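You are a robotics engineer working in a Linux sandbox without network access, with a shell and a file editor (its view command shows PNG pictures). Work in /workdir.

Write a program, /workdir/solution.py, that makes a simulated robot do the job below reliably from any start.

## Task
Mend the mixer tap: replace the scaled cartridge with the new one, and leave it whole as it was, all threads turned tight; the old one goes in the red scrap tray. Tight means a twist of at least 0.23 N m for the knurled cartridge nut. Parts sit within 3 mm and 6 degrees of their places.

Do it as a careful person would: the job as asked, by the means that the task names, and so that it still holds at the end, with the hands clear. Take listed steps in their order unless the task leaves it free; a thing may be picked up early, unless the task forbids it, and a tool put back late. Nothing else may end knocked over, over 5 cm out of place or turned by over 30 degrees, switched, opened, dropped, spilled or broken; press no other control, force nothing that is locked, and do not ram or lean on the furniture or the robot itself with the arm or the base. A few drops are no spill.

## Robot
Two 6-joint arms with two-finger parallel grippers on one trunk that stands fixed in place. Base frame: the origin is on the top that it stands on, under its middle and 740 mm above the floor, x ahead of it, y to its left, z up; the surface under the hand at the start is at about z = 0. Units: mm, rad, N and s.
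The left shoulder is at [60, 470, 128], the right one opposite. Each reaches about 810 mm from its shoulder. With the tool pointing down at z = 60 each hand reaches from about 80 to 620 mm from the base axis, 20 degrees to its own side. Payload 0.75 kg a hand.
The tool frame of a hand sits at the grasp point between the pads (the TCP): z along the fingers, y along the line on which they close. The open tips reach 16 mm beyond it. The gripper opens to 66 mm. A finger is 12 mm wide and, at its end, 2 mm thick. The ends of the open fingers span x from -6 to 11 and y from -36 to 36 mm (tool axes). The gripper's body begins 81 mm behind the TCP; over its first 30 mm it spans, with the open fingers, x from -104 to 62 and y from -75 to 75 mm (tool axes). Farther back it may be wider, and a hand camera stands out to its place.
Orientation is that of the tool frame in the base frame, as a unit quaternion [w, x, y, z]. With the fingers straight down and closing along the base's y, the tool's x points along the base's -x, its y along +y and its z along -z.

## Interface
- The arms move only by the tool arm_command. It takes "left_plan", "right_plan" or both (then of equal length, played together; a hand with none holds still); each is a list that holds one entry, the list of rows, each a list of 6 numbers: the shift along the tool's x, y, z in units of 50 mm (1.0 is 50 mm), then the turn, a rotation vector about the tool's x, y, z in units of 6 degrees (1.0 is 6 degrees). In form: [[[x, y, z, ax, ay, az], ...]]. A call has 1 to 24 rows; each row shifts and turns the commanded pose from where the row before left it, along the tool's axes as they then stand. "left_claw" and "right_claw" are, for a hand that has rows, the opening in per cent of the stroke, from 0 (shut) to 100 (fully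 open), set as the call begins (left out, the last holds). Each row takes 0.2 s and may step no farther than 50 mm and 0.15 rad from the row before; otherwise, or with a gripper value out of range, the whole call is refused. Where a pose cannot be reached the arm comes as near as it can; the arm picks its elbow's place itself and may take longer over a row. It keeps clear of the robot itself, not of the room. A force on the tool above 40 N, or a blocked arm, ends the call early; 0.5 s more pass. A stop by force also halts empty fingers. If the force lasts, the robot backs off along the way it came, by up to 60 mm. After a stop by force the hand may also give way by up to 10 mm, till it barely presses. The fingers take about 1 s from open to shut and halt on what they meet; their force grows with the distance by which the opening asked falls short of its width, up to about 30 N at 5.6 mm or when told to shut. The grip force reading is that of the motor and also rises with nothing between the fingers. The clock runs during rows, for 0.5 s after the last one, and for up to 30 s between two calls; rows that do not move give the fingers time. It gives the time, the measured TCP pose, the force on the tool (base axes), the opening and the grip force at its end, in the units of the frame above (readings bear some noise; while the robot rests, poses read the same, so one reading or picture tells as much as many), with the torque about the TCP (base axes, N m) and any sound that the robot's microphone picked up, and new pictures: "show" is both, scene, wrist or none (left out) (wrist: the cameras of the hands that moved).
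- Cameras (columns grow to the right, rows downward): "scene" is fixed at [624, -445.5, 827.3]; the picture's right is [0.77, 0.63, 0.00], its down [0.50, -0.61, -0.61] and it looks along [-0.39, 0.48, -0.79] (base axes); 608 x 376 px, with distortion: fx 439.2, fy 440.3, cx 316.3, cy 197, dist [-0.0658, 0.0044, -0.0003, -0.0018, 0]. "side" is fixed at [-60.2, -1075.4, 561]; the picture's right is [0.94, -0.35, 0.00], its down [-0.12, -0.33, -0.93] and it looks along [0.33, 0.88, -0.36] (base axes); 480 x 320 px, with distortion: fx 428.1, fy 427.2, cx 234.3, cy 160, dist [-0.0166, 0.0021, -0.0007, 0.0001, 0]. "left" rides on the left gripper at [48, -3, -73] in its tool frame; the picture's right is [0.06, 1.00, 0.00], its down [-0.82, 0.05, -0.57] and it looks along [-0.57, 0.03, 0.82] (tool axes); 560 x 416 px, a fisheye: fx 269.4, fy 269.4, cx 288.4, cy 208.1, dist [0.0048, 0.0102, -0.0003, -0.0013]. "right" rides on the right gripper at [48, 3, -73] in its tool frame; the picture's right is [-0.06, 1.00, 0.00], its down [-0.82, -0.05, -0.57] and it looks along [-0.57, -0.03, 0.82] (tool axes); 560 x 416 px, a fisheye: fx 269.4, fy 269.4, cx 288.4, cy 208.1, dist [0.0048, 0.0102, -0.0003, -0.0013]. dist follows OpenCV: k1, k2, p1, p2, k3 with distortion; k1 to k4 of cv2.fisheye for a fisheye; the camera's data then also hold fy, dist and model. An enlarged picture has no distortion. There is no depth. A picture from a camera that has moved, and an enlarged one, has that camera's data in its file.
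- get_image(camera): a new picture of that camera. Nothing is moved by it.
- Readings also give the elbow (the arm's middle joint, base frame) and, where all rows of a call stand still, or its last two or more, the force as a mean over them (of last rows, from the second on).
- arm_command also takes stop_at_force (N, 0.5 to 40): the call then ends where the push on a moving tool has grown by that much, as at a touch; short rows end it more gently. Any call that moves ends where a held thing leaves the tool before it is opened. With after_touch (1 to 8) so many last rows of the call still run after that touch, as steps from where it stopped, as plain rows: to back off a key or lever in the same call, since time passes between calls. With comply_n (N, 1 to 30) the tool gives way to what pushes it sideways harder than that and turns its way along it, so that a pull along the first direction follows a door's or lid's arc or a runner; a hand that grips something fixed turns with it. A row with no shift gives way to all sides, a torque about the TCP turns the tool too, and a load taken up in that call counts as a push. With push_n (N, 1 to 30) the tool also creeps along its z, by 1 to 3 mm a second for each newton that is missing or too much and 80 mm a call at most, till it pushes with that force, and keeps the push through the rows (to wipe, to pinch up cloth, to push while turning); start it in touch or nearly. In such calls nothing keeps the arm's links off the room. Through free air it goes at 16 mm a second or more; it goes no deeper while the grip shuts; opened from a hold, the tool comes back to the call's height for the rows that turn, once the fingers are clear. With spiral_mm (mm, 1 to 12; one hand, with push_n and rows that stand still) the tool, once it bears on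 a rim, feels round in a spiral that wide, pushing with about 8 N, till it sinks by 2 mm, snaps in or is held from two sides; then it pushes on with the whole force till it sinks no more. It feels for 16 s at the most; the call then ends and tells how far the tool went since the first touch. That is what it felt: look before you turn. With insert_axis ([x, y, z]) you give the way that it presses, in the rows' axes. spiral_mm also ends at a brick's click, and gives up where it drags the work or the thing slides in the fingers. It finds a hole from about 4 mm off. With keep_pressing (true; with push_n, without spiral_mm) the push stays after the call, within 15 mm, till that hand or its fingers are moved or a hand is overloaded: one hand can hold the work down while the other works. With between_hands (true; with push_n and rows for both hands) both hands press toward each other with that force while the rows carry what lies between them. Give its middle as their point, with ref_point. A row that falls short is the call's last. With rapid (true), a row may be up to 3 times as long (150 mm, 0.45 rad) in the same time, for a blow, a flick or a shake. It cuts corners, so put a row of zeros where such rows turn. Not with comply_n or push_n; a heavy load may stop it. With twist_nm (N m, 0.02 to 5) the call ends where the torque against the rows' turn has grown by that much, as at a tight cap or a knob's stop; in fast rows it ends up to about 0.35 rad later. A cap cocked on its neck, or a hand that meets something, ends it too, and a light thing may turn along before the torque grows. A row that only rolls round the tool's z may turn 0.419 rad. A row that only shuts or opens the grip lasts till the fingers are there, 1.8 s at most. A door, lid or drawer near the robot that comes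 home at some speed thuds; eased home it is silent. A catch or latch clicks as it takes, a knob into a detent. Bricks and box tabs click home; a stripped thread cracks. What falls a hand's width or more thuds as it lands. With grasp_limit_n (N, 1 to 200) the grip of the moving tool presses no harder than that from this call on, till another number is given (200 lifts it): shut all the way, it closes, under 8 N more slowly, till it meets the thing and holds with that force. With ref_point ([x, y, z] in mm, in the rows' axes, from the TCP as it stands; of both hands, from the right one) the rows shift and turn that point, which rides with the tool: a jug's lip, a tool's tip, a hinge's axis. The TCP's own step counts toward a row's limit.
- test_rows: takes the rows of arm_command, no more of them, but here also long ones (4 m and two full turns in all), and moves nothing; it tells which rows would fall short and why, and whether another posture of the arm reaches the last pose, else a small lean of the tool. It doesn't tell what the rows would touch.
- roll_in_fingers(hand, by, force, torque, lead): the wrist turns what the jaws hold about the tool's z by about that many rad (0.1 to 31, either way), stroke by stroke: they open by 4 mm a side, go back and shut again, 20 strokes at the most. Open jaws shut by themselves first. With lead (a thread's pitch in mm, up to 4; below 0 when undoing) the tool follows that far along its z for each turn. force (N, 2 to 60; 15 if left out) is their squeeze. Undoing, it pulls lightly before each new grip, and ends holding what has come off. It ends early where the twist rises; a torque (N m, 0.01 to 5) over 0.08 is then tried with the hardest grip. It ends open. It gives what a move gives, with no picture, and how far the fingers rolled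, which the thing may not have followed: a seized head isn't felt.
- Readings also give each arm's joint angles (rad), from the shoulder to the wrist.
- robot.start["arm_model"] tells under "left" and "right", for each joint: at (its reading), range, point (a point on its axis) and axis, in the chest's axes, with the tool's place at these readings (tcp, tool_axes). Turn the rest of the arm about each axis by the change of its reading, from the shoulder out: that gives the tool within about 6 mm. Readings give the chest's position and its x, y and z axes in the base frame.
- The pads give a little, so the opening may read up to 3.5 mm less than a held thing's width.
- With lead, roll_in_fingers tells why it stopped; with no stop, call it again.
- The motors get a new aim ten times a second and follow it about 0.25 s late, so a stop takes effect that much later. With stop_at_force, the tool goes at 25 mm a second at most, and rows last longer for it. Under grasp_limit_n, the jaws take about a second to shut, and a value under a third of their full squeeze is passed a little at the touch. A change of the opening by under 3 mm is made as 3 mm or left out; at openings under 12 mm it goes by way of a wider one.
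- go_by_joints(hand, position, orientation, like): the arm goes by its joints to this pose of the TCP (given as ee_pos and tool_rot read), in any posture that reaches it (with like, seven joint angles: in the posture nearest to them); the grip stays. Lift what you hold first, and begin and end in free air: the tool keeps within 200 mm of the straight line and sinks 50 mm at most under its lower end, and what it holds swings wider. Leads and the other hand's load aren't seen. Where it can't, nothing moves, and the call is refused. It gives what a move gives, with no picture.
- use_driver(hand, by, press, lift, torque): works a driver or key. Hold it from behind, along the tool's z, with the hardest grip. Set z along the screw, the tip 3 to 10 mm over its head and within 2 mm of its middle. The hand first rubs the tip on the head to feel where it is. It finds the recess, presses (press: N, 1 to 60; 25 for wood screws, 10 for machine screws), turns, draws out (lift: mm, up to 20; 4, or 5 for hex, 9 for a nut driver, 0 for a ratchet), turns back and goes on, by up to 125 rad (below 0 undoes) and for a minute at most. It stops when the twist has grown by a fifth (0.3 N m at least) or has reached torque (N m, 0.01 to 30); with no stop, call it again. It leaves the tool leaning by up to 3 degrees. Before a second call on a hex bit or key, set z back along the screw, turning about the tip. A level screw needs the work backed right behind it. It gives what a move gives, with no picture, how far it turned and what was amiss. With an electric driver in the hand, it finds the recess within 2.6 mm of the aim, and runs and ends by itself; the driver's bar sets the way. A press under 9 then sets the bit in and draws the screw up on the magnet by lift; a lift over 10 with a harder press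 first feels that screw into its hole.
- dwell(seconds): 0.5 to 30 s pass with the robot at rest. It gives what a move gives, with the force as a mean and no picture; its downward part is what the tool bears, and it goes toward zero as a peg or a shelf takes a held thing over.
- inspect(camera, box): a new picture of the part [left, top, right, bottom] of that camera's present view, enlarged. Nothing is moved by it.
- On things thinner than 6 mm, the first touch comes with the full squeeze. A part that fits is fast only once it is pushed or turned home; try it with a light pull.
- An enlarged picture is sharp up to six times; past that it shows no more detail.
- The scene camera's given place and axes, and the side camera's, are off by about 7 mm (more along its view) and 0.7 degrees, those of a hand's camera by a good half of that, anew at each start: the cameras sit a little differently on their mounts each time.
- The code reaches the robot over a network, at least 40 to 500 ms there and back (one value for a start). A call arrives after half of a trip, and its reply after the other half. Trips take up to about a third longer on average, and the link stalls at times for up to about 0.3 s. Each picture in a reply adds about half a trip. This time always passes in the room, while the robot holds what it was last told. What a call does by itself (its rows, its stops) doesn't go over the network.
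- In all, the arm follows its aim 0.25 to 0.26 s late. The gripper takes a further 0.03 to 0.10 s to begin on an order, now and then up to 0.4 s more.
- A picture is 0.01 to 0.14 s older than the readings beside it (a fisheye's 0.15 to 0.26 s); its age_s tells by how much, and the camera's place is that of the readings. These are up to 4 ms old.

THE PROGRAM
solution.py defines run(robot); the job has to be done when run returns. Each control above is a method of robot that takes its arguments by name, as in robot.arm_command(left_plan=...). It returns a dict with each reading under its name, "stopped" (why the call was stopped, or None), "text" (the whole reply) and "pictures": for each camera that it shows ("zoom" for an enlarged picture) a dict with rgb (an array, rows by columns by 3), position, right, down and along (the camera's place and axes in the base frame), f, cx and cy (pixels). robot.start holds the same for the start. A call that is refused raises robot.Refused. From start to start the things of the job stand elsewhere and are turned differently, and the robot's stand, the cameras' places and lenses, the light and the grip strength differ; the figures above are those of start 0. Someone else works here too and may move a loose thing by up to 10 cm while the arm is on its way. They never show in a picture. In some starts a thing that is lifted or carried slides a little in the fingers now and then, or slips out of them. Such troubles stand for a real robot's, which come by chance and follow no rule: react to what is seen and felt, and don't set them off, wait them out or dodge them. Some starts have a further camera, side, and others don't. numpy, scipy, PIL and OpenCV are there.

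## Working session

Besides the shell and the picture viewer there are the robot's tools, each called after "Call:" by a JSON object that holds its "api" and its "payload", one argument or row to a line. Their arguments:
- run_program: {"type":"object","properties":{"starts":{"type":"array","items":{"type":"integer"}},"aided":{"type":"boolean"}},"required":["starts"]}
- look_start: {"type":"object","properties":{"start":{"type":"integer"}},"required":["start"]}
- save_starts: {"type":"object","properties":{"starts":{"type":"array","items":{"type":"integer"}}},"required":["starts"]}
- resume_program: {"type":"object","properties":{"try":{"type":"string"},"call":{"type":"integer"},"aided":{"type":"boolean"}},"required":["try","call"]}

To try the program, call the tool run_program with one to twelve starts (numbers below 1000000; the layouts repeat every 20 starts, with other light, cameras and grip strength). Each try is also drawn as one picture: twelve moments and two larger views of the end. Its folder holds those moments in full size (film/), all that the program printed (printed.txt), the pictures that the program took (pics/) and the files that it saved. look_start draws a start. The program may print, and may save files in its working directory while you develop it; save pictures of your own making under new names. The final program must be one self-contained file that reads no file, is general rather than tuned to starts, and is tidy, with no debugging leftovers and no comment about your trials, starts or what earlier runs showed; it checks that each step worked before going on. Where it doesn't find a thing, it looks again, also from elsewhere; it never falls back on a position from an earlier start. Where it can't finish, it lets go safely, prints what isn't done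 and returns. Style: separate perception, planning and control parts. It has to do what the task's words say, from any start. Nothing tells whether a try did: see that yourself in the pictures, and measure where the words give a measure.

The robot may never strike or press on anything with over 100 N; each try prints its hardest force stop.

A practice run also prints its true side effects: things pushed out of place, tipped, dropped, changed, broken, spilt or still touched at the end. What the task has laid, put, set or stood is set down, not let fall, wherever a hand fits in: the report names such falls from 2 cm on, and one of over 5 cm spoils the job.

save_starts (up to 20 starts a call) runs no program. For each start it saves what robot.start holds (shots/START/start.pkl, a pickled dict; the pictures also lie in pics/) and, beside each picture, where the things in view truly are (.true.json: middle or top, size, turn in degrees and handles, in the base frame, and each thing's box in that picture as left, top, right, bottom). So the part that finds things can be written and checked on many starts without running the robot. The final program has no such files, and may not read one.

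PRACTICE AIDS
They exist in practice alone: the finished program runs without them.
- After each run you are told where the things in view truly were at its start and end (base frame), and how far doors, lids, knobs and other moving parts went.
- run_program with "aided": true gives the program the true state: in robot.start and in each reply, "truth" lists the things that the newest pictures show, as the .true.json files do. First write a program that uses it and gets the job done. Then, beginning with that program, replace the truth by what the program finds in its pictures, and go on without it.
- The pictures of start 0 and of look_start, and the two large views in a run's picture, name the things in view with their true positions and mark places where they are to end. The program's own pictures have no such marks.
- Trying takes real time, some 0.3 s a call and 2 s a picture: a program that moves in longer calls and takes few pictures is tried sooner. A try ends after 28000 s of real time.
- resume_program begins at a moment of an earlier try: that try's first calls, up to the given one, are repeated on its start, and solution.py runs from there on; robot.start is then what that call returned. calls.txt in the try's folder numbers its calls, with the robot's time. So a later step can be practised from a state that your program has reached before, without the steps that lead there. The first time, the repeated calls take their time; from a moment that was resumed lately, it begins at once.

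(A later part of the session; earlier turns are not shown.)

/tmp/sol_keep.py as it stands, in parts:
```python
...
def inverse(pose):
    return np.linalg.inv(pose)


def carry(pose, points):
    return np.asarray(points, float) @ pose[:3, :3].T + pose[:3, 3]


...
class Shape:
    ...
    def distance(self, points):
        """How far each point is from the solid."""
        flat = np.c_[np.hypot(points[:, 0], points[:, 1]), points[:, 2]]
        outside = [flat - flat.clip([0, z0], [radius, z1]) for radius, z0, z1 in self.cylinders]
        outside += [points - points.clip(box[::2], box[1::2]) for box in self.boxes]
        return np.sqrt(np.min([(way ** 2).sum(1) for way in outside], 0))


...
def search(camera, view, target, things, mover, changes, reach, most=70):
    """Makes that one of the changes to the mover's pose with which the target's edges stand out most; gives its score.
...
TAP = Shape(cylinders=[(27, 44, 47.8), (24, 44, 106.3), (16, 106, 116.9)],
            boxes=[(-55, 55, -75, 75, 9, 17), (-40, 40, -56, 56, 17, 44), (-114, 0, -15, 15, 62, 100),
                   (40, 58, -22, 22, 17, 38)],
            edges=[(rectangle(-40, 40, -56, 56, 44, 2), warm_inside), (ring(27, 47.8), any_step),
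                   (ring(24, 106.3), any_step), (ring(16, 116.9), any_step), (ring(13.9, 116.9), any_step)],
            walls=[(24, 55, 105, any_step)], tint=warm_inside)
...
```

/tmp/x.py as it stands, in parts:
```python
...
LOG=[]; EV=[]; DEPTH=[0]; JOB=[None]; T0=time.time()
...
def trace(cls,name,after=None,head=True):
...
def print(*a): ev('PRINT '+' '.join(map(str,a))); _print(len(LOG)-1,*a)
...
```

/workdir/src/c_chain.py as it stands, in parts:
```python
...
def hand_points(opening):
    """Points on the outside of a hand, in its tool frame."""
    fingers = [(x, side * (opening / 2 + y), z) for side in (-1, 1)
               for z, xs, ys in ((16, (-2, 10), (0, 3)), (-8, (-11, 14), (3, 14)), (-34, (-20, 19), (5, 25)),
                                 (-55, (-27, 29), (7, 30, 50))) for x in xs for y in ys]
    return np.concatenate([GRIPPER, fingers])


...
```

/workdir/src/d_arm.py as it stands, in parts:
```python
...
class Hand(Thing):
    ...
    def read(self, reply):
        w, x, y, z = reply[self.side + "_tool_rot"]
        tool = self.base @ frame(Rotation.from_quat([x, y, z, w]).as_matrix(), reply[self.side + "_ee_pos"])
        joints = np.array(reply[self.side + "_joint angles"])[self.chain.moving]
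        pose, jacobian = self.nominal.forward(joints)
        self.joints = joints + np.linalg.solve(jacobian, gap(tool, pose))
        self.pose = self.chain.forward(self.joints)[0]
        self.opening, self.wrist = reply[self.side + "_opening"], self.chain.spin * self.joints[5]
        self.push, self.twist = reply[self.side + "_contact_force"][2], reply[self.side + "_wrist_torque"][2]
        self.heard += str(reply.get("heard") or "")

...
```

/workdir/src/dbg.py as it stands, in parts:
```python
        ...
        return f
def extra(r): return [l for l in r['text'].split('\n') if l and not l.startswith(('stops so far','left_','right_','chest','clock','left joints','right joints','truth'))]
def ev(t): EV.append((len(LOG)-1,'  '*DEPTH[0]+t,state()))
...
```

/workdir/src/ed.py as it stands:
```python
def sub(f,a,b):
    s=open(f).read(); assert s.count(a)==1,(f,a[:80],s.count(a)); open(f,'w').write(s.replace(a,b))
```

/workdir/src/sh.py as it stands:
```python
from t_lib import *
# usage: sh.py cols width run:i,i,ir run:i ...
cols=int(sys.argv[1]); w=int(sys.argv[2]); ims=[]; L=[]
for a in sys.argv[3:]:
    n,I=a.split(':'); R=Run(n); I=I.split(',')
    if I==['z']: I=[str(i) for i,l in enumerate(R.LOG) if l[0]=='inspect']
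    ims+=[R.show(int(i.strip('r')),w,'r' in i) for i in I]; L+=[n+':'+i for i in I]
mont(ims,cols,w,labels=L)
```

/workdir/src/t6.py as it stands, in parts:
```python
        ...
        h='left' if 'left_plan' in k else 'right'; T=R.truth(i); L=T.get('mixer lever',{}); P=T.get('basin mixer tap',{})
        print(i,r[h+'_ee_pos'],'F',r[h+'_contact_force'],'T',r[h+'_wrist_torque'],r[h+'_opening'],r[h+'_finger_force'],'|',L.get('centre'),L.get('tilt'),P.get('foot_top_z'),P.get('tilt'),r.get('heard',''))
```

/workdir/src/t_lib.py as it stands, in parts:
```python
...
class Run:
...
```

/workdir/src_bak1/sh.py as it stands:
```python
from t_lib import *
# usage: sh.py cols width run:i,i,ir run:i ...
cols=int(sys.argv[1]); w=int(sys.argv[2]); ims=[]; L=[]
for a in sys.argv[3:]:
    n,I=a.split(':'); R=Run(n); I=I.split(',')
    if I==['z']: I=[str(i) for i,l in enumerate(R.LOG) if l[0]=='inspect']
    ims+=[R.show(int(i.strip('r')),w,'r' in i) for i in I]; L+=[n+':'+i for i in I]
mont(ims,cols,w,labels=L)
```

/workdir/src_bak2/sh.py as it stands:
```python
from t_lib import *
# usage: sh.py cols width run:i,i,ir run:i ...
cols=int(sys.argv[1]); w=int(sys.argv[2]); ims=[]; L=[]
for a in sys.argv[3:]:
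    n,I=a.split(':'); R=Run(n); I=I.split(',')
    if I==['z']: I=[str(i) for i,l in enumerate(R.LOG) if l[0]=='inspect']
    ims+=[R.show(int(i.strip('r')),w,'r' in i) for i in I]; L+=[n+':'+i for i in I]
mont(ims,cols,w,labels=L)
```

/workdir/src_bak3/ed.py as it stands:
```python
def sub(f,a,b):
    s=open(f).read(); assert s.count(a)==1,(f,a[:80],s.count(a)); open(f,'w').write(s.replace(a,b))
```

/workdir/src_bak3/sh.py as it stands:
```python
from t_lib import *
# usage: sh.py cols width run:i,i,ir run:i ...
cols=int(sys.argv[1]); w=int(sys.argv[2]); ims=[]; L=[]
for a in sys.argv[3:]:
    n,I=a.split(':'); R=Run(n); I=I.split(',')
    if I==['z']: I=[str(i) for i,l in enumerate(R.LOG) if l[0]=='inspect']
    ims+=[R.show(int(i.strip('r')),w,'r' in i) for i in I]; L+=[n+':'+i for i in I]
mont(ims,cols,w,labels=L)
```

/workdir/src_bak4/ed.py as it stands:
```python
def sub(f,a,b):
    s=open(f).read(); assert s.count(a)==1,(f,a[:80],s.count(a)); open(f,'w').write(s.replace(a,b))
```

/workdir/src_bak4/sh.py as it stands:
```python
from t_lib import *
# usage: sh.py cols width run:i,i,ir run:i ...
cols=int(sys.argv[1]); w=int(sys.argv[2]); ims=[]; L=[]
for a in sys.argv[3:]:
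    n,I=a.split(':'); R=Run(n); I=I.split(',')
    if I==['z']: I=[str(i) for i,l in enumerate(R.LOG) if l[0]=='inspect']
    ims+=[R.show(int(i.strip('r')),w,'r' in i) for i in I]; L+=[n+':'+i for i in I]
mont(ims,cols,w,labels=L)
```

Call:
{"api": "run_program", "payload": {
  "starts": [40,41,43,45,46,50,52,55],
  "aided": true
}}

```text
start 40: the program ran to its end; ended at 521 s after 325 calls; force stops 3, the hardest at 49 N; side effects: mixer worn was dropped, not set down; picture: runs/043_start40/film.png
truly, at the start (base frame, mm): new cartridge middle [387.0, 181.0, 38.0], turned 24.0 degrees; cartridge cover middle [370.0, -20.0, 124.0], turned -90.0 degrees; mixer lever middle [341.0, -20.0, 156.0], turned -90.0 degrees; mixer scrap top [305.0, -225.0, 13.0], turned -90.0 degrees; basin mixer tap middle [342.0, -20.0, 63.0], turned -90.0 degrees; red scrap tray middle [305.0, -225.0, 20.0], turned -90.0 degrees; grey work board middle [360.0, -20.0, 11.0], turned -90.0 degrees; tap leaflet middle [639.0, -6.0, 133.0], turned -90.0 degrees
truly, at the end (base frame, mm): new cartridge middle [387.0, 182.0, 38.0], turned 24.0 degrees; cartridge cover middle [464.0, -216.0, 26.0], turned 161.0 degrees; knurled cartridge nut middle [410.0, -299.0, 22.0], turned 21.0 degrees; mixer lever middle [297.0, 261.0, 20.0], turned -90.0 degrees; scaled cartridge middle [361.0, -60.0, 58.0], turned -101.0 degrees; mixer scrap top [305.0, -225.0, 13.0], turned -90.0 degrees; red scrap tray middle [305.0, -225.0, 20.0], turned -90.0 degrees
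72 DROP cover [ 104. -205.   26.] tilt 180
72 Trouble: the cover slipped out of the fingers
208 DROP old cartridge [-29. -43.  58.] tilt 90
208 Trouble: the old cartridge slipped out of the fingers
213 Trouble: the right hand was stopped on its way: stopped in row 24 (right hand): the force on the tool passed its limit at 41 N (the readings are from after the stop); the commanded pose is now the measured one
218 Trouble: the right hand was stopped on its way: stopped in row 5 (right hand): the force on the tool passed its limit at 49 N (the readings are from after the stop); the commanded pose is now the measured one
226 Trouble: the old cartridge is not where it was
322 Giving up: the old cartridge is nowhere to be seen. Not done: scrapping the old cartridge, fitting the new cartridge, putting the nut on, tightening the nut, putting the cover on, putting the lever on, pressing the lever home
calls 326 pics 91 clock 520.7 real 727 cpu 80

start 41: the program ran to its end; ended at 820 s after 590 calls; force stops 0; side effects: none; picture: runs/043_start41/film.png
truly, at the start (base frame, mm): new cartridge middle [359.0, 194.0, 38.0], turned -32.0 degrees; cartridge cover middle [320.0, 30.0, 124.0], turned -90.0 degrees; mixer lever middle [291.0, 30.0, 156.0], turned -90.0 degrees; mixer scrap top [255.0, -175.0, 13.0], turned -90.0 degrees; red scrap tray middle [255.0, -175.0, 20.0], turned -90.0 degrees; basin mixer tap middle [292.0, 30.0, 63.0], turned -90.0 degrees; grey work board middle [310.0, 30.0, 11.0], turned -90.0 degrees; tap leaflet middle [579.0, -10.0, 133.0], turned -90.0 degrees
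truly, at the end (base frame, mm): new cartridge middle [318.0, 31.0, 130.0], turned -92.0 degrees; cartridge cover middle [317.0, 32.0, 124.0], turned -92.0 degrees; mixer lever middle [289.0, 32.0, 156.0], turned -92.0 degrees; scaled cartridge middle [253.0, -174.0, 26.0], turned -30.0 degrees; mixer scrap top [254.0, -176.0, 13.0], turned -90.0 degrees; red scrap tray middle [254.0, -176.0, 20.0], turned -90.0 degrees; basin mixer tap middle [289.0, 32.0, 63.0], turned -92.0 degrees
202 Trouble: the fingers did not close squarely on the old cartridge
231 DROP old cartridge [   1. -154.   22.] tilt 90
231 Trouble: the old cartridge slipped out of the fingers
343 DROP nut [-72.  76.  22.] tilt 0
343 Trouble: the nut slipped out of the fingers
358 Trouble: the nut is not where it was
587 The tap is mended.
calls 591 pics 113 clock 819.5 real 1057 cpu 39

start 43: the program ran to its end; ended at 733 s after 528 calls; force stops 0; side effects: none; picture: runs/043_start43/film.png
truly, at the start (base frame, mm): new cartridge middle [301.0, 169.0, 38.0], turned 121.0 degrees; cartridge cover middle [270.0, 30.0, 124.0], turned -90.0 degrees; mixer lever middle [241.0, 30.0, 156.0], turned -90.0 degrees; mixer scrap top [205.0, -175.0, 13.0], turned -90.0 degrees; red scrap tray middle [205.0, -175.0, 20.0], turned -90.0 degrees; basin mixer tap middle [242.0, 30.0, 63.0], turned -90.0 degrees; grey work board middle [260.0, 30.0, 11.0], turned -90.0 degrees; tap leaflet middle [523.0, -12.0, 133.0], turned -89.0 degrees
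truly, at the end (base frame, mm): new cartridge middle [271.0, 32.0, 130.0], turned 92.0 degrees; cartridge cover middle [350.0, 130.0, 26.0], turned 15.0 degrees; knurled cartridge nut middle [271.0, 32.0, 121.0], turned 85.0 degrees; mixer lever middle [201.0, 230.0, 20.0], turned -89.0 degrees; scaled cartridge middle [204.0, -175.0, 42.0], turned -120.0 degrees; mixer scrap top [205.0, -175.0, 13.0], turned -90.0 degrees; red scrap tray middle [205.0, -175.0, 20.0], turned -90.0 degrees
73 DROP cover [81. 90. 26.] tilt 180
73 Trouble: the cover slipped out of the fingers
278 DROP nut [ 60. 232.  22.] tilt 0
278 Trouble: the nut slipped out of the fingers
404 Trouble: the fingers were held up on their way round the cover
423 Trouble: the fingers were held up on their way round the cover
447 Trouble: the fingers were held up on their way round the cover
467 Trouble: the fingers were held up on their way round the cover
490 Trouble: the fingers were held up on their way round the cover
515 Trouble: the fingers were held up on their way round the cover
515 Giving up: too many tries. Not done: putting the cover on, putting the lever on, pressing the lever home
calls 529 pics 94 clock 733.0 real 1002 cpu 44

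start 45: the program ran to its end; ended at 780 s after 575 calls; force stops 0; side effects: none; picture: runs/043_start45/film.png
truly, at the start (base frame, mm): new cartridge middle [262.0, 220.0, 38.0], turned -61.0 degrees; cartridge cover middle [320.0, 30.0, 124.0], turned -90.0 degrees; mixer lever middle [291.0, 30.0, 156.0], turned -90.0 degrees; mixer scrap top [255.0, -175.0, 13.0], turned -90.0 degrees; basin mixer tap middle [292.0, 30.0, 63.0], turned -90.0 degrees; red scrap tray middle [255.0, -175.0, 20.0], turned -90.0 degrees; grey work board middle [310.0, 30.0, 11.0], turned -90.0 degrees; tap leaflet middle [574.0, -16.0, 133.0], turned -87.0 degrees
truly, at the end (base frame, mm): new cartridge middle [320.0, 32.0, 130.0], turned 90.0 degrees; cartridge cover middle [319.0, 32.0, 124.0], turned -86.0 degrees; mixer lever middle [290.0, 32.0, 156.0], turned -89.0 degrees; scaled cartridge middle [254.0, -174.0, 42.0], turned -119.0 degrees; mixer scrap top [255.0, -174.0, 13.0], turned -90.0 degrees; red scrap tray middle [255.0, -174.0, 20.0], turned -90.0 degrees
73 DROP cover [ 46. 119.  26.] tilt 0
73 Trouble: the cover slipped out of the fingers
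237 DROP new cartridge [-41. 165.  38.] tilt 0
237 Trouble: the new cartridge slipped out of the fingers
447 Trouble: the cover does not sit in its place
572 The tap is mended.
calls 576 pics 99 clock 780.5 real 1048 cpu 33

start 46: the program ran to its end; ended at 720 s after 448 calls; force stops 0; side effects: none; picture: runs/043_start46/film.png
truly, at the start (base frame, mm): new cartridge middle [312.0, 222.0, 38.0], turned 139.0 degrees; cartridge cover middle [320.0, 30.0, 124.0], turned -90.0 degrees; mixer lever middle [291.0, 30.0, 156.0], turned -90.0 degrees; mixer scrap top [255.0, -175.0, 13.0], turned -90.0 degrees; red scrap tray middle [255.0, -175.0, 20.0], turned -90.0 degrees; basin mixer tap middle [292.0, 30.0, 63.0], turned -90.0 degrees; grey work board middle [310.0, 30.0, 11.0], turned -90.0 degrees; tap leaflet middle [587.0, -52.0, 133.0], turned -87.0 degrees
truly, at the end (base frame, mm): new cartridge middle [293.0, 122.0, 22.0], turned 107.0 degrees; cartridge cover middle [219.0, 189.0, 26.0], turned -90.0 degrees; knurled cartridge nut middle [379.0, 191.0, 22.0], turned 31.0 degrees; mixer lever middle [347.0, 311.0, 20.0], turned -90.0 degrees; scaled cartridge middle [252.0, -172.0, 26.0], turned -29.0 degrees; mixer scrap top [254.0, -176.0, 13.0], turned -89.0 degrees; red scrap tray middle [254.0, -176.0, 20.0], turned -89.0 degrees; tap leaflet middle [587.0, -52.0, 133.0], turned -87.0 degrees
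209 DROP old cartridge [  88. -127.   22.] tilt 90
209 Trouble: the old cartridge slipped out of the fingers
230 Trouble: the fingers did not close squarely on the old cartridge
276 Trouble: the old cartridge is not where it was put
301 DROP new cartridge [-18.  96.  22.] tilt 90
301 Trouble: the new cartridge slipped out of the fingers
336 Trouble: the fingers were held up on their way round the new cartridge
356 Trouble: the new cartridge is not where it was
392 Trouble: the fingers were held up on their way round the new cartridge
411 Trouble: the new cartridge is not where it was
439 Trouble: the new cartridge is not where it was
439 Giving up: too many tries. Not done: fitting the new cartridge, putting the nut on, tightening the nut, putting the cover on, putting the lever on, pressing the lever home
calls 449 pics 101 clock 719.7 real 885 cpu 43

start 50: the program ran to its end; ended at 473 s after 300 calls; force stops 1, the hardest at 40 N; side effects: mixer worn was dropped, not set down; picture: runs/043_start50/film.png
truly, at the start (base frame, mm): new cartridge middle [298.0, 102.0, 38.0], turned -80.0 degrees; cartridge cover middle [320.0, -20.0, 124.0], turned -90.0 degrees; mixer lever middle [291.0, -20.0, 156.0], turned -90.0 degrees; mixer scrap top [255.0, -225.0, 13.0], turned -90.0 degrees; basin mixer tap middle [292.0, -20.0, 63.0], turned -90.0 degrees; red scrap tray middle [255.0, -225.0, 20.0], turned -90.0 degrees; grey work board middle [310.0, -20.0, 11.0], turned -90.0 degrees; tap leaflet middle [583.0, -63.0, 133.0], turned -90.0 degrees
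truly, at the end (base frame, mm): new cartridge middle [298.0, 102.0, 38.0], turned -80.0 degrees; cartridge cover middle [379.0, -261.0, 26.0], turned -96.0 degrees; knurled cartridge nut middle [221.0, 140.0, 22.0], turned 87.0 degrees; mixer lever middle [310.0, 201.0, 20.0], turned -90.0 degrees; scaled cartridge middle [307.0, -52.0, 74.0], turned -109.0 degrees; mixer scrap top [255.0, -225.0, 13.0], turned -90.0 degrees; red scrap tray middle [255.0, -225.0, 20.0], turned -90.0 degrees; tap leaflet middle [583.0, -63.0, 133.0], turned -90.0 degrees
209 DROP old cartridge [ -8. -38.  74.] tilt 0
209 Trouble: the old cartridge slipped out of the fingers
223 Trouble: the old cartridge is not where it was
238 Trouble: the fingers were held up on their way round the old cartridge
246 Trouble: the old cartridge is not where it was
263 Trouble: the old cartridge is not where it was
297 Trouble: the old cartridge is not where it was
297 Giving up: too many tries. Not done: scrapping the old cartridge, fitting the new cartridge, putting the nut on, tightening the nut, putting the cover on, putting the lever on, pressing the lever home
calls 301 pics 71 clock 472.9 real 632 cpu 42

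start 52: the program ran to its end; ended at 389 s after 264 calls; force stops 0; side effects: none; picture: runs/043_start52/film.png
truly, at the start (base frame, mm): new cartridge middle [375.0, 217.0, 38.0], turned 170.0 degrees; cartridge cover middle [320.0, 30.0, 124.0], turned -90.0 degrees; mixer lever middle [291.0, 30.0, 156.0], turned -90.0 degrees; mixer scrap top [255.0, -175.0, 13.0], turned -90.0 degrees; basin mixer tap middle [292.0, 30.0, 63.0], turned -90.0 degrees; red scrap tray middle [255.0, -175.0, 20.0], turned -90.0 degrees; grey work board middle [310.0, 30.0, 11.0], turned -90.0 degrees; tap leaflet middle [578.0, 24.0, 133.0], turned -89.0 degrees
truly, at the end (base frame, mm): new cartridge middle [417.0, 153.0, 22.0], turned -70.0 degrees; cartridge cover middle [280.0, 310.0, 26.0], turned -90.0 degrees; knurled cartridge nut middle [380.0, 309.0, 22.0], turned 152.0 degrees; mixer lever middle [250.0, 189.0, 20.0], turned -90.0 degrees; scaled cartridge middle [259.0, -175.0, 42.0], turned -119.0 degrees; mixer scrap top [255.0, -175.0, 13.0], turned -90.0 degrees; red scrap tray middle [255.0, -175.0, 20.0], turned -90.0 degrees; basin mixer tap middle [292.0, 30.0, 63.0], turned -90.0 degrees
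241 DROP new cartridge [ 93. 122.  22.] tilt 90
241 Trouble: the new cartridge slipped out of the fingers
245 Trouble: no hand can take the new cartridge from where it is
249 Trouble: no hand can take the new cartridge from where it is
253 Trouble: no hand can take the new cartridge from where it is
257 Trouble: no hand can take the new cartridge from where it is
261 Trouble: no hand can take the new cartridge from where it is
261 Giving up: too many tries. Not done: fitting the new cartridge, putting the nut on, tightening the nut, putting the cover on, putting the lever on, pressing the lever home
calls 265 pics 56 clock 389.1 real 559 cpu 38

start 55: the program ran to its end; ended at 1098 s after 680 calls; force stops 0; side effects: none; picture: runs/043_start55/film.png
truly, at the start (base frame, mm): new cartridge middle [415.0, -1.0, 38.0], turned 121.0 degrees; cartridge cover middle [320.0, 30.0, 124.0], turned -90.0 degrees; mixer lever middle [291.0, 30.0, 156.0], turned -90.0 degrees; mixer scrap top [255.0, -175.0, 13.0], turned -90.0 degrees; basin mixer tap middle [292.0, 30.0, 63.0], turned -90.0 degrees; red scrap tray middle [255.0, -175.0, 20.0], turned -90.0 degrees; grey work board middle [310.0, 30.0, 11.0], turned -90.0 degrees; tap leaflet middle [585.0, 49.0, 133.0], turned -92.0 degrees
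truly, at the end (base frame, mm): new cartridge middle [324.0, 36.0, 130.0], turned -173.0 degrees; cartridge cover middle [323.0, 37.0, 124.0], turned -82.0 degrees; mixer lever middle [295.0, 33.0, 156.0], turned -83.0 degrees; scaled cartridge middle [251.0, -185.0, 26.0], turned -61.0 degrees; mixer scrap top [249.0, -171.0, 13.0], turned -92.0 degrees; red scrap tray middle [249.0, -171.0, 20.0], turned -92.0 degrees
174 Trouble: the nut slipped out of the fingers
263 DROP old cartridge [  10. -234.   22.] tilt 90
263 Trouble: the old cartridge slipped out of the fingers
292 Trouble: the fingers did not close squarely on the old cartridge
325 Trouble: the old cartridge has shifted in the fingers
403 DROP new cartridge [101. -27.  38.] tilt 0
403 Trouble: the new cartridge slipped out of the fingers
677 The tap is mended.
calls 681 pics 140 clock 1098.1 real 1325 cpu 65
```

```bash
cd /workdir/runs; sed -n '/^208 PRINT DROP/,/^227 /p' 043_start40/trace.txt | grep -v "measure old cartridge 0\.[0-4]" | cut -c1-200; echo; sed -n '/^39[0-9] stand_up(cover)/,/^405 /p' 043_start43/trace.txt | cut -c1-260 | head -20; grep -B12 "^174 PRINT" 043_start55/trace.txt | cut -c1-200
```

```text
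391 stand_up(cover)
391   move(cover)
391     pick(cover)
391       approach(left hand,cover,[-8.   0.  15.9])
393         travel(left hand,[72.  99.9 81.8],66) miss [ 0.   0.7 -1.5  0.2  0.   0.1] q [ 1.1   0.23  1.93 -0.82  0.9  -1.4 ]
396         locate W b 1.00/124 t 0.78/70 d[-0.   1.2 -0.2  0.2 -0.   0.2] tap [1.7 2. ] 2.0
396         measure cover 0.88 [79.7 99.9 42.7] y-90 t180.0 d[-0.3 -0.   0.   0.   0.   0. ]
398         creep [71.7 99.9 44.8] True: 0.6/38/0.1 0.5/20/0.5 0.3/1/0.2
400         locate z b 1.00/25 t 1.00/2 d[-0.1  0.5 -0.2 -0.  -0.   0. ] tap [1.7 2. ] 2.0
400         measure cover 0.96 [ 79.7 100.1  42.7] y-90 t180.0 d[-0.   0.3  0.   0.   0.  -0. ]
404         creep [ 71.7 100.1  26.8] False: 1.0/18/0.4 1.7/10/0.6 2.1/7/0.4 3.2/6/0.8[F15]
404 PRINT Trouble: the fingers were held up on their way round the cover
404 recover()
405   set_fingers(66) -> 66.1 at [ 74.  101.7  31.9]
157   pick(nut)
157     approach(left hand,nut,[ 0.9 -1.6 24.8])
158       travel(left hand,[  1.6  -1.6 200.8],64.4) miss [-0.4 -0.6  7.2 -1.  -0.3  0.2] q [ 1.06  0.46  1.04 -0.02  1.48  0.07]
161       locate W b 0.97/195 t 0.88/431 d[ 0.4  1.2 -0.2 -0.3  0.   0.1] tap [1.  1.1] 0.7
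161       measure nut 0.91 [  1.1   0.9 113.1] y1 t0.2 d[ 0.1 -0.2  0.1 -0.2 -0.1 -0. ]
163       creep [  2.1  -0.7 155.9] True: 0.7/39/0.8 1.3/20/0.3 1.6/-1/0.3
165       locate z b 1.00/74 t 0.86/190 d[-0.2 -0.4 -0.1  0.   0.1  0. ] tap [1.  1.1] 0.7
165       measure nut 0.91 [  1.3   0.9 112.6] y1 t0.1 d[ 0.1 -0.  -0.6  0.   0.1 -0. ]
168       creep [  2.2  -0.7 137.4] True: 1.8/18/0.3 0.4/12/0.6 0.7/8/0.7 0.9/1/0.6
169     set_fingers(0) -> 39.5 at [  1.8   0.3 138.5]
171     creep [  1.3   0.9 118.6] True: 0.0/-6/0.0 0.2/-5/0.1 0.6/-1/0.6
174     creep [  1.3   0.9 175.6] exc: 0.6/-58/0.6 0.5/-50/1.5 1.0/-40/1.2
174 PRINT Trouble: the nut slipped out of the fingers
```

```bash
cd /workdir/runs; show(){ awk -v a=$2 -v b=$3 '$1>=a && $1<=b' $1/trace.txt | grep -Ev "measure .* 0\.[0-4][0-9] \[" | cut -c1-${4:-190}; }; show 043_start40 208 227; echo; show 043_start55 174 200 170
```

```text
208   PRINT DROP old cartridge [-29. -43.  58.] tilt 90
208 PRINT Trouble: the old cartridge slipped out of the fingers
208 recover()
209   set_fingers(25) -> 25.1 at [ -4.6 -48.3 189.1]
209 seek(right hand,old cartridge)
211   locate W b 1.00/74 t 0.82/305 d[-0.4  0.5  0.1  0.   0.   0.2] tap [0.2 1.2] -0.1
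212   measure old cartridge 0.68 [-50.5 -19.3  21.5] y-28 t90.0 d[ 0.1 -1.2  0.   0.  -0.   0.8]
212   measure old cartridge 0.83 [-51.8 -19.   21.5] y-20 t90.0 d[ 0.  -0.3  0.   0.  -0.   2.7]
212   measure old cartridge 0.83 [-51.8 -19.2  21.5] y-20 t90.0 d[ 1.   0.2  0.  -0.  -0.  -2.8]
212   recognise(camera,old cartridge) [-57. -18.  25.] True
212 move(old cartridge)
212   pick(old cartridge)
212     approach(right hand,old cartridge,[-8.8  0.  53.5])
213         !! stopped in row 24 (right hand): the force on the tool passed its limit at 41 N (the readings are from after the stop); the commanded pose is now the measured one
213 PRINT Trouble: the right hand was stopped on its way: stopped in row 24 (right hand): the force on the tool passed its limit at 41 N (the readings are from after the stop); the commanded
213 recover()
214   set_fingers(56.3) -> 54.4 at [  0.1 -44.8 123.6]
217   creep [  0.1 -44.8 153.6] True: 0.0/-30/0.0 9.7/-18/0.7 2.3/-4/1.1 0.8/0/1.0
217 move(old cartridge)
217   pick(old cartridge)
217     approach(right hand,old cartridge,[-8.8  0.  53.5])
218         !! stopped in row 5 (right hand): the force on the tool passed its limit at 49 N (the readings are from after the stop); the commanded pose is now the measured one
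218 PRINT Trouble: the right hand was stopped on its way: stopped in row 5 (right hand): the force on the tool passed its limit at 49 N (the readings are from after the stop); the commanded 
218 recover()
219   set_fingers(57.4) -> 54.9 at [ 17.1 -49.9 124.9]
222   creep [ 17.1 -49.9 149.9] True: 0.0/-25/0.0 5.3/-16/1.1 12.0/-5/1.2 1.4/-1/0.5
222 move(old cartridge)
222   pick(old cartridge)
222     approach(right hand,old cartridge,[-8.8  0.  53.5])
223       travel(right hand,[ -1.6 -37.4  85.3],32) miss [-13.5   3.2 -36.6  -2.7   2.3   0.6] q [0.89 0.55 1.13 0.06 1.38 1.22]
226       locate W b 0.98/63 t 0.17/106 d[-0.5  0.1  0.6 -0.2 -0.2 -0.1] tap [0.3 0.9] -0.2
226       follow_tap(camera)
226         measure tap 0.79 [16.5 -0.8  0. ] y12 t0.0 d[0.2 0.3 0.  0.  0.  1.1]
226       = [16.5 -0.8  0. ] y12 t0.0
226       locate W b 0.98/62 t 0.82/394 d[ 0.1 -1.1  0.1  0.1  0.   0.1] tap [16.7 -1.6] 12.4
226 PRINT Trouble: the old cartridge is not where it was
226 recover()
227     !! right hand out of reach, approached as far as the arm can: row 1 (row 1: the arm can't take that pose from this posture; short by 0.0 mm and 0.07 rad)
227   set_fingers(55) -> 52.6 at [ 10.6 -50.9 124. ]

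174     creep [  1.3   0.9 175.6] exc: 0.6/-58/0.6 0.5/-50/1.5 1.0/-40/1.2
174 PRINT Trouble: the nut slipped out of the fingers
174 recover()
175   set_fingers(57.1) -> 56.7 at [  0.9   0.  176.9]
175 seek_on_tap(left hand,nut)
176   travel(left hand,[  1.    1.1 215. ]) miss [-0.5 -0.3  0.9 -0.1  0.  -0. ] q [ 1.06  0.27  1.3  -0.02  1.17  0.06]
179   locate W b 0.96/200 t 0.79/314 d[ 0.5 -0.8  1.1  0.1  0.1 -0. ] tap [1.2 0.4] 0.7
179   measure nut 0.54 [  5.3  -3.5 111.6] y0 t10.4 d[ 4.1 -3.9 -2.4  5.3  3.   0. ]
179   measure nut 0.90 [  1.2   0.  112.7] y0 t0.9 d[ 0.  -0.4 -1.3 10.5 -0.1  0. ]
179   measure nut 0.81 [  1.8  -0.2 112.3] y1 t1.9 d[ 0.7 -0.6 -1.7 -1.   9.9 -0. ]
179   measure nut 0.92 [  1.    0.4 113.1] y1 t0.4 d[-0.2  0.  -0.9 -0.3  0.2 -0. ]
179   measure nut 0.93 [  0.8   0.5 113.3] y0 t0.4 d[ -0.3   0.1  -0.7  -0.2 -11.   -0. ]
179   measure nut 0.93 [  0.9   0.5 113.3] y0 t0.3 d[ -0.3   0.2  -0.7 -11.5   0.3  -0. ]
179   measure nut 0.57 [ -3.4   4.  110.3] y0 t11.5 d[-4.5  3.7 -3.7 -4.1 -2.6  0. ]
179 unscrew()
180   travel(left hand,[  1.2   0.4 200. ],66) miss [ 0.1 -1.1  0.8  0.6 -0.1 -0.1] q [ 1.06  0.37  1.19 -0.01  1.32  0.06]
183   locate W b 0.97/211 t 0.88/414 d[-0.1  0.3 -0.6 -0.1 -0.1 -0.1] tap [1.1 0.7] 0.8
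183   measure nut 0.94 [  1.    0.8 113. ] y1 t0.0 d[-0.1  0.1 -0.   0.   0.   0. ]
184   travel(left hand,[  1.1   0.7 160. ]) miss [-1.6  1.1 -0.6 -0.4  0.2 -0.1] q [ 1.06  0.55  0.99 -0.02  1.54  0.06]
184   grip_nut(left hand,-2.7,0.5)
185     roll(-2.76,0.4) q6 -2.696 Tz 0.02 at [  2.8  -0.9 160.5]
188     locate W b 1.00/175 t 0.89/570 d[-0.9  0.5  0.1  0.2 -0.3  0. ] tap [0.5 0.8] 0.7
188     measure nut 0.75 [  0.5   0.9 113. ] y1 t0.0 d[0.  0.1 0.  0.  0.  0. ]
192     creep [  0.1   1.3 137.5] True: 2.5/23/0.7 0.8/19/1.2 1.2/14/1.5 0.2/6/1.5 0.2/0/1.5
193     set_fingers(0) -> 39.5 at [ -0.1   1.4 136.2]
194     !! stopped in row 8 (left hand): the held thing left the tool; the commanded pose is now the measured one
194   roll(5.4,0.25) q6 -0.944 Tz 0.03 at [ 26.7  20.5 136.9]
195   set_fingers(66) -> 65.9 at [ 27.5  20.8 137.1]
196   roll(0.946,0.4) q6 -0.017 Tz -0.04 at [  9.   12.7 139.1]
198   creep [  9.   12.7 164.1] True: 0.0/-25/0.0 1.5/-14/0.7 17.5/1/2.2
198 move(nut)
198   pick(nut)
198     approach(left hand,nut,[ 0.9 -1.6 24.8])
199       travel(left hand,[  1.4  -0.8 200.8],64.4) miss [ 0.3  1.7  2.8 -0.6  0.1  0.3] q [ 1.06  0.46  1.02 -0.02  1.48  0.07]
```

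```bash
cd /workdir/src; python3 sh.py 3 500 43_40:211,212,221 43_43:395,396,400 2>&1 | tail -3
```

```text
    return sc,cams[s.LOG[i][1]['camera']]
                   ~~~~~~~~~~~^^^^^^^^^^
KeyError: 'camera'
```

```bash
cd /workdir/src; cat > lg.py <<'E'
from t_lib import *
R=Run(sys.argv[1]); side=sys.argv[2]
for i in range(int(sys.argv[3]),int(sys.argv[4])+1):
    l=R.LOG[i]; r=l[2]; k={a:(b if 'plan' not in a else ('%d rows'%len(b[0]),np.round(np.sum(b[0],0)*np.repeat([50,6],3),1).tolist())) for a,b in l[1].items()}
    print(i,l[0],k, *([r['clock'],r[side+'_ee_pos'],'F',r[side+'_contact_force'],'o',r[side+'_opening'],r[side+'_finger_force'],r.get('heard') or '',(r.get('stopped') or '')[:70]] if side+'_ee_pos' in r else []))
E
python3 lg.py 43_55 left 169 175;  python3 lg.py 43_55 left 192 198; awk '$1>=200 && $1<=215' ../runs/043_start55/trace.txt | cut -c1-150 | head -12
```

```text
169 arm_command {'left_plan': ('2 rows', [0.0, 0.0, 0.0, 0.0, 0.0, 0.0]), 'left_claw': 0.0} 271.9 [316.6, 20.7, 139.2] F [5.6, -8.1, -0.3] o 39.5 32.7  
170 arm_command {'left_plan': ('2 rows', [-0.5, 0.1, -3.8, 0.0, -0.4, -0.0])} 273.1 [316.4, 20.8, 139.9] F [7.3, -13.9, 0.0] o 39.5 33.3  
171 arm_command {'left_plan': ('2 rows', [-0.7, 0.2, -3.9, -0.0, -0.4, 0.1])} 274.2 [316.7, 21.3, 144.3] F [9.9, -15.7, 1.5] o 39.5 32.8  
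172 arm_command {'left_plan': ('2 rows', [-1.5, -0.3, -9.4, 0.1, -1.1, 0.1])} 275.4 [315.6, 21.1, 152.8] F [7.9, -14.4, 0.0] o 39.5 32.5  
173 arm_command {'left_plan': ('2 rows', [-3.0, 0.8, -11.5, -0.2, 0.1, 0.0])} 276.5 [315.5, 21.7, 162.5] F [1.2, -1.0, -7.3] o 39.5 33.0  
174 arm_command {'left_plan': ('2 rows', [-2.9, 0.4, -9.6, -0.1, -0.1, -0.3])} 277.7 [315.8, 21.2, 173.4] F [0.3, -1.5, -6.0] o 32.1 0.0  
175 arm_command {'left_plan': ('2 rows', [0.0, 0.0, 0.0, 0.0, 0.0, 0.0]), 'left_claw': 86.51515151515152} 279.6 [315.8, 20.2, 177.9] F [4.2, -6.5, -0.2] o 56.7 0.1  
192 arm_command {'left_plan': ('2 rows', [-0.3, 0.2, 5.6, -0.0, 0.1, 0.0])} 301.1 [315.6, 21.5, 136.2] F [2.7, -4.6, 4.6] o 65.7 0.0  
193 arm_command {'left_plan': ('2 rows', [0.0, 0.0, 0.0, 0.0, 0.0, 0.0]), 'left_claw': 0.0} 303.1 [315.6, 21.5, 134.7] F [4.1, -5.8, 6.0] o 39.5 32.9  
194 arm_command {'left_plan': ('22 rows', [0.0, 0.0, 0.0, 0.0, 0.0, -309.4])} 305.8 [342.8, 41.2, 135.3] F [0.6, -2.4, 1.2] o 0.0 25.7  stopped in row 8 (left hand): the held thing left the tool; the comman
195 arm_command {'left_plan': ('2 rows', [0.0, 0.0, 0.0, 0.0, 0.0, 0.0]), 'left_claw': 100.0} 307.7 [343.6, 41.5, 135.5] F [4.0, -7.2, 4.7] o 65.9 0.1  
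196 arm_command {'left_plan': ('3 rows', [0.0, 0.0, 0.0, 0.0, 0.0, -54.2])} 309.2 [324.9, 33.1, 137.4] F [-13.0, 11.1, -2.3] o 65.9 0.1  
197 arm_command {'left_plan': ('3 rows', [-0.2, 0.5, -15.8, -0.0, 0.2, 0.0])} 310.5 [326.3, 32.4, 148.4] F [-11.4, 12.4, -5.8] o 65.9 0.0  
198 arm_command {'left_plan': ('3 rows', [1.2, -0.7, -14.0, 0.3, 0.4, 0.5])} 311.9 [340.3, 42.3, 163.1] F [-6.3, 9.9, -5.4] o 65.9 0.2  
202       locate W b 0.96/195 t 0.87/427 d[ 0.1 -0.1 -0.  -0.2  0.   0.1] tap [0.  0.7] 2.5
202       measure nut 0.93 [  0.2   0.9 113.3] y2 t0.2 d[ 0.2  0.2  0.3  0.  -0.2 -0. ]
205       creep [  1.2  -0.7 156.1] True: 1.7/42/2.0 0.9/22/0.7 0.2/7/0.3 0.7/-1/0.3
207       locate z b 0.99/71 t 0.82/182 d[-0.3 -0.4  0.1 -0.   0.2 -0. ] tap [0.  0.7] 2.5
207       measure nut 0.92 [  0.5   0.8 112.6] y2 t0.1 d[ 0.2 -0.  -0.6 -0.1  0.2 -0. ]
211       creep [  1.5  -0.7 137.4] True: 0.5/17/0.1 0.4/9/0.3 0.2/5/0.6 1.0/-1/0.4 0.6/-1/0.7
212     set_fingers(0) -> 39.5 at [  1.7  -1.4 136.1]
215     creep [  0.5   0.8 118.6] True: 0.0/-6/0.0 0.8/-5/0.2 0.7/-2/0.4 0.4/-1/0.6
```

```bash
cd /workdir/src; python3 - <<'E'
from t_lib import *
exec(open('c_chain.py').read())
R=Run('43_43')
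for i in (404,423,447):
    S=[e for e in R.EV if e[0]==i][0][2]; H=S['left hand'][0]; print(i,H[:3,3],'z axis',H[:3,2],'x',H[:3,0],'y',H[:3,1]); P=hand_points(66); W=carry(H,P); k=np.argsort(W[:,2])[:3]; print('  lowest',P[k],W[k,2])
    print('  tap clear',TAP.distance(carry(inverse(S['tap'][0]),W)).min())
E
python3 lg.py 43_43 left 401 404; ls ../runs/043_start43/film | tr '\n' ' '; grep -n "" ../runs/043_start43/calls.txt | sed -n '403,405p'
```

```text
404 [ 74.26 101.61  31.99] z axis [ 0.63  0.   -0.78] x [0.78 0.02 0.63] y [ 0.02 -1.    0.01]
  lowest [[ -2. -36.  16.]
 [ -2. -33.  16.]
 [ -2.  33.  16.]] [17.91 17.94 18.66]
  tap clear 0.3896607123280589
423 [ 73.32 101.42  46.27] z axis [ 0.64  0.   -0.77] x [0.77 0.   0.64] y [ 0.01 -1.   -0.  ]
  lowest [[ -2.  36.  16.]
 [ -2.  33.  16.]
 [ -2. -33.  16.]] [32.62 32.63 32.69]
  tap clear 0.0
447 [ 74.07 101.02  31.89] z axis [ 0.63 -0.   -0.78] x [0.78 0.02 0.63] y [ 0.01 -1.    0.01]
  lowest [[ -2. -36.  16.]
 [ -2. -33.  16.]
 [ -2.  33.  16.]] [17.75 17.78 18.57]
  tap clear 0.0
401 arm_command {'left_plan': ('2 rows', [-3.0, 0.7, 4.9, 0.1, 0.3, -0.1])} 570.4 [355.2, 149.2, 36.9] F [-1.4, 2.5, 3.7] o 66.1 0.0  
402 arm_command {'left_plan': ('2 rows', [-3.9, 1.4, 4.3, -0.1, -0.1, -0.4])} 571.5 [356.3, 149.1, 34.4] F [-2.5, 3.5, 7.1] o 66.1 0.1  
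403 arm_command {'left_plan': ('2 rows', [-4.7, 1.2, 3.7, -0.4, -0.1, 0.1])} 572.5 [358.1, 148.8, 33.3] F [-4.9, 9.7, 14.6] o 65.8 0.0  
404 arm_command {'left_plan': ('4 rows', [5.1, 0.0, -6.2, 0.0, 0.0, 0.0])} 573.9 [357.5, 149.1, 32.5] F [1.5, 4.7, 0.0] o 66.1 0.2  
00_0s.png 01_38s.png 02_60s.png 03_98s.png 04_120s.png 05_174s.png 06_224s.png 07_314s.png 08_387s.png 09_536s.png 10_628s.png 11_733s.png 403:403 572.5 s arm_command
404:404 573.9 s arm_command
405:405 574.9 s arm_command
```

```bash
cd /workdir/runs; cat > ../src/tt.sh <<'E'
# tt.sh run_start from to [width]
d=$(ls -d /workdir/runs/0$(echo $1 | sed 's/_/_start/')); awk -v a=$2 -v b=$3 '$1>=a && $1<=b' $d/trace.txt | grep -Ev "${5:-measure .* 0\.[0-3][0-9] \[|locate}" | tr -s ' ' | cut -c1-${4:-150}
E
sh ../src/tt.sh 39_88 186 214; echo; sh ../src/tt.sh 43_41 189 216; echo;  sh ../src/tt.sh 43_45 425 447 220
```

```text
188 travel(right hand,[ 0.5 -1.1 200.4],32) miss [ 0.2 0.4 -0.1 0.7 0.4 0.2] q [ 0.94 0.58 0.9 0.24 1.28 -0.7 ]
191 measure old cartridge 0.80 [ -0.1 1.6 100. ] y3 t0.9 d[-0. 1.4 -1. 0.9 0. 3.1]
193 creep [ -0. -0. 177.4] True: 4.2/21/2.8 1.1/5/0.8 1.4/-0/0.7
195 measure old cartridge 0.83 [ -0. 1.6 100.1] y3 t0.9 d[ 0.1 0.1 0.1 -0. -0.1 -0.1]
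198 creep [ 0. 0. 159.5] True: 1.4/17/0.6 0.5/10/0.7 0.9/5/0.4 0.7/-2/0.7
199 set_fingers(0) -> 17.0 at [ 0.1 -0.6 156.4]
199 PRINT Trouble: the fingers did not close squarely on the old cartridge
199 recover()
200 set_fingers(42) -> 42.0 at [ -0.4 -0.6 155.6]
204 creep [ -0.4 -0.6 190.6] True: 0.0/-35/0.0 1.4/-27/0.7 1.3/-17/0.7 0.3/-5/0.2 0.9/2/0.7
204 move(old cartridge)
204 pick(old cartridge)
204 approach(right hand,old cartridge,[-0. -1.6 59.4])
205 travel(right hand,[ 0. 0. 199.5],32) miss [ 0.4 -0.6 -3.8 -0.1 -0.3 -0.1] q [ 0.93 0.6 0.86 0.27 1.31 -0.74]
208 measure old cartridge 0.67 [ -0.2 -0.6 102.1] y-3 t1.0 d[-0.4 -1.8 2. 0.2 0.2 -6. ]
211 creep [ -0.3 -2.1 179.5] True: 2.3/24/6.2 4.4/2/0.8 2.2/2/0.4 1.0/1/0.2
213 measure old cartridge 0.81 [ -0.1 1.7 100.1] y-5 t0.9 d[ 0.1 2.2 -2. -0.1 -0.1 -1.4]

191 measure old cartridge 0.68 [ 0.2 0.8 101.1] y2 t0.7 d[ 0.2 0.4 0.1 0.7 -0.1 2.2]
192 !! head pan, tilt: [-0.016, 0.899]
193 !! head pan, tilt: [-0.016, 0.899]
193 creep [ 0.2 0.4 178.6] True: 3.0/20/1.7 2.4/3/0.3 0.8/-7/1.3
195 measure old cartridge 0.69 [ 0.3 0.4 101.3] y2 t0.6 d[ 0.1 -0.5 0.1 -0.1 -0.1 0.2]
196 !! head pan, tilt: [-0.016, 0.899]
197 !! head pan, tilt: [-0.016, 0.899]
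198 !! head pan, tilt: [-0.016, 0.899]
199 !! head pan, tilt: [-0.016, 0.899]
200 !! head pan, tilt: [-0.016, 0.899]
201 !! head pan, tilt: [-0.016, 0.899]
201 creep [ 0.3 -0.1 160.7] True: 0.7/11/1.2 0.4/11/1.2 1.5/5/1.2 1.1/-6/1.7 1.6/-6/1.8 1.5/-5/1.5 1.2/-5/1.3
202 !! head pan, tilt: [-0.016, 0.899]
202 set_fingers(0) -> 17.0 at [ 1. -0.4 154.7]
202 PRINT Trouble: the fingers did not close squarely on the old cartridge
202 recover()
203 !! head pan, tilt: [-0.016, 0.899]
203 set_fingers(42) -> 42.2 at [ 1. -0.4 154.6]
204 !! head pan, tilt: [-0.016, 0.899]
205 !! head pan, tilt: [-0.016, 0.899]
206 !! head pan, tilt: [-0.016, 0.899]
206 creep [ 1. -0.4 189.6] True: 0.0/-35/0.0 1.1/-25/0.5 0.9/-14/0.4 0.5/-1/0.3
206 move(old cartridge)
206 pick(old cartridge)
206 approach(right hand,old cartridge,[-0. -0.4 59.5])
207 !! head pan, tilt: [-0.016, 0.899]
207 travel(right hand,[ 0.3 -0.1 200.7],32) miss [ 1.7 -1.4 0.9 -0.2 -0.1 -0.1] q [ 1.03 0.53 0.95 0.21 1.33 -0.64]
210 measure old cartridge 0.70 [ 0.3 -0. 101.4] y4 t1.0 d[ 0.1 -0.3 0.1 0.3 -0.1 1.7]
211 !! head pan, tilt: [-0.016, 0.899]
212 !! head pan, tilt: [-0.016, 0.899]
213 !! head pan, tilt: [-0.016, 0.899]
213 creep [ 0.4 -0.5 178.9] True: 2.6/21/1.6 2.2/3/0.1 0.4/2/0.6 0.6/-2/0.4
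215 measure old cartridge 0.77 [ 0.1 0.7 100.6] y4 t0.8 d[-0.3 0.7 -0.8 -0.1 0.3 -0.5]
216 !! head pan, tilt: [-0.016, 0.899]

425 measure cover 0.94 [ 0.1 2.2 140.1] y1 t0.9 d[ 0. 0. -0.1 0. 0. 0. ] inhand [2.5 0.3 7.9]
426 !! head pan, tilt: [0.394, 1.073]
427 !! head pan, tilt: [0.394, 1.073]
428 !! head pan, tilt: [0.394, 1.073]
428 creep [ 0.6 1.2 137. ] True: 1.2/3/0.9 0.6/1/0.3 0.7/1/0.3 0.2/-1/0.3
429 !! head pan, tilt: [0.394, 1.073]
430 !! head pan, tilt: [0.394, 1.073]
431 !! head pan, tilt: [0.394, 1.073]
432 !! head pan, tilt: [0.394, 1.073]
433 !! head pan, tilt: [0.394, 1.073]
434 !! head pan, tilt: [0.394, 1.073]
435 !! head pan, tilt: [0.394, 1.073]
436 !! head pan, tilt: [0.394, 1.073]
437 !! head pan, tilt: [0.394, 1.073]
438 !! head pan, tilt: [0.394, 1.073]
439 !! head pan, tilt: [0.394, 1.073]
439 creep [ 0.6 1.2 107.5] True: 0.2/29/0.3 0.2/29/0.5 0.8/24/0.3 0.3/23/0.3 0.4/21/0.5 0.4/17/0.4 0.5/12/0.3 0.3/10/0.4 0.7/7/0.4 0.3/7/0.7 0.7/4/0.8 0.1/-0/0.5
440 !! head pan, tilt: [0.394, 1.073]
440 set_fingers(66) -> 65.6 at [ 1.8 3. 136.1]
441 !! head pan, tilt: [0.394, 1.073]
442 !! head pan, tilt: [0.394, 1.073]
443 !! head pan, tilt: [0.394, 1.073]
443 creep [ 1.8 3. 154.1] True: 0.0/-18/0.0 0.7/-14/0.5 2.4/-6/0.0 0.6/0/0.7
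444 !! head pan, tilt: [0.394, 1.073]
445 !! head pan, tilt: [0.394, 1.073]
445 creep [ 1.7 2.4 200.3] True: 0.0/-46/0.0 2.5/-5/0.1 0.6/2/1.0
447 measure cover 0.74 [ 1.3 2.5 104.3] y1 t1.2 d[ 0.7 1.2 -3. 0.8 -0.7 0. ]
447 PRINT Trouble: the cover does not sit in its place
447 recover()
```

```bash
cd /workdir/src; python3 - <<'E'
from ed import sub
sub('dbg.py',"'left joints','right joints','truth')","'left joints','right joints','truth','head pan')")
sub('tt.sh','|locate}','|locate|head pan}')
E
cat > k3.py <<'E'
import glob,re,numpy as np,collections,sys
D=collections.defaultdict(list)
for f in sum((glob.glob(f'/workdir/runs/0{n}_*/trace.txt') for n in sys.argv[1:]),[]):
    part=last=None
    for l in open(f):
        m=re.search(r'approach\((\w+) hand,(\w+)',l)
        if m: part=m[2]+' '+m[1]
        m=re.search(r'grip_nut\((\w+)',l)
        if m: part='turn '+m[1]
        m=re.search(r'creep \[(.*?)\] True: (.*)',l)
        if m: last=(np.array(m[1].split(),float),float(m[2].split()[-1].split('/')[1]))
        m=re.search(r'set_fingers\(0\) -> ([\d.]+) at \[(.*?)\]',l)
        if m and part: D[part].append((last[1],np.array(m[2].split(),float)[2]-last[0][2])); part=None
for k,v in sorted(D.items()):
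    v=np.array(v); print(k,len(v),'creep end',np.percentile(v[:,0],[0,10,50,90,100]).round(1),'after shut',np.percentile(v[:,1],[0,10,50,90,100]).round(1))
E
python3 k3.py 35 39 43
```

```text
cover left 43 creep end [-6. -2.  0.  1.  1.] after shut [-6.1 -2.4 -1.   0.   0.7]
cover right 15 creep end [-3.  -1.6  1.   1.   1. ] after shut [-2.9 -1.8 -0.7  0.6  1.1]
lever left 57 creep end [-6. -3.  0.  1.  1.] after shut [-6.  -2.8 -1.   0.3  1.3]
new left 30 creep end [-5.  -2.1 -0.   1.   1. ] after shut [-3.7 -2.9 -1.1  0.1  0.7]
nut left 49 creep end [-4. -2.  0.  1.  1.] after shut [-4.5 -2.1 -0.9  0.8  1.4]
nut right 10 creep end [-3.  -2.1 -0.   1.   1. ] after shut [-2.7 -2.4 -0.9  0.2  0.6]
old left 1 creep end [-1. -1. -1. -1. -1.] after shut [-1.5 -1.5 -1.5 -1.5 -1.5]
old right 37 creep end [-6.  -2.4  0.   1.   1. ] after shut [-6.  -2.3 -1.3  0.4  1. ]
turn left 191 creep end [-7. -3.  0.  1.  6.] after shut [-7.4 -3.  -0.3  1.5  5.7]
turn right 90 creep end [-7. -3. -1.  2.  4.] after shut [-6.6 -3.5 -0.7  2.   4.4]
```

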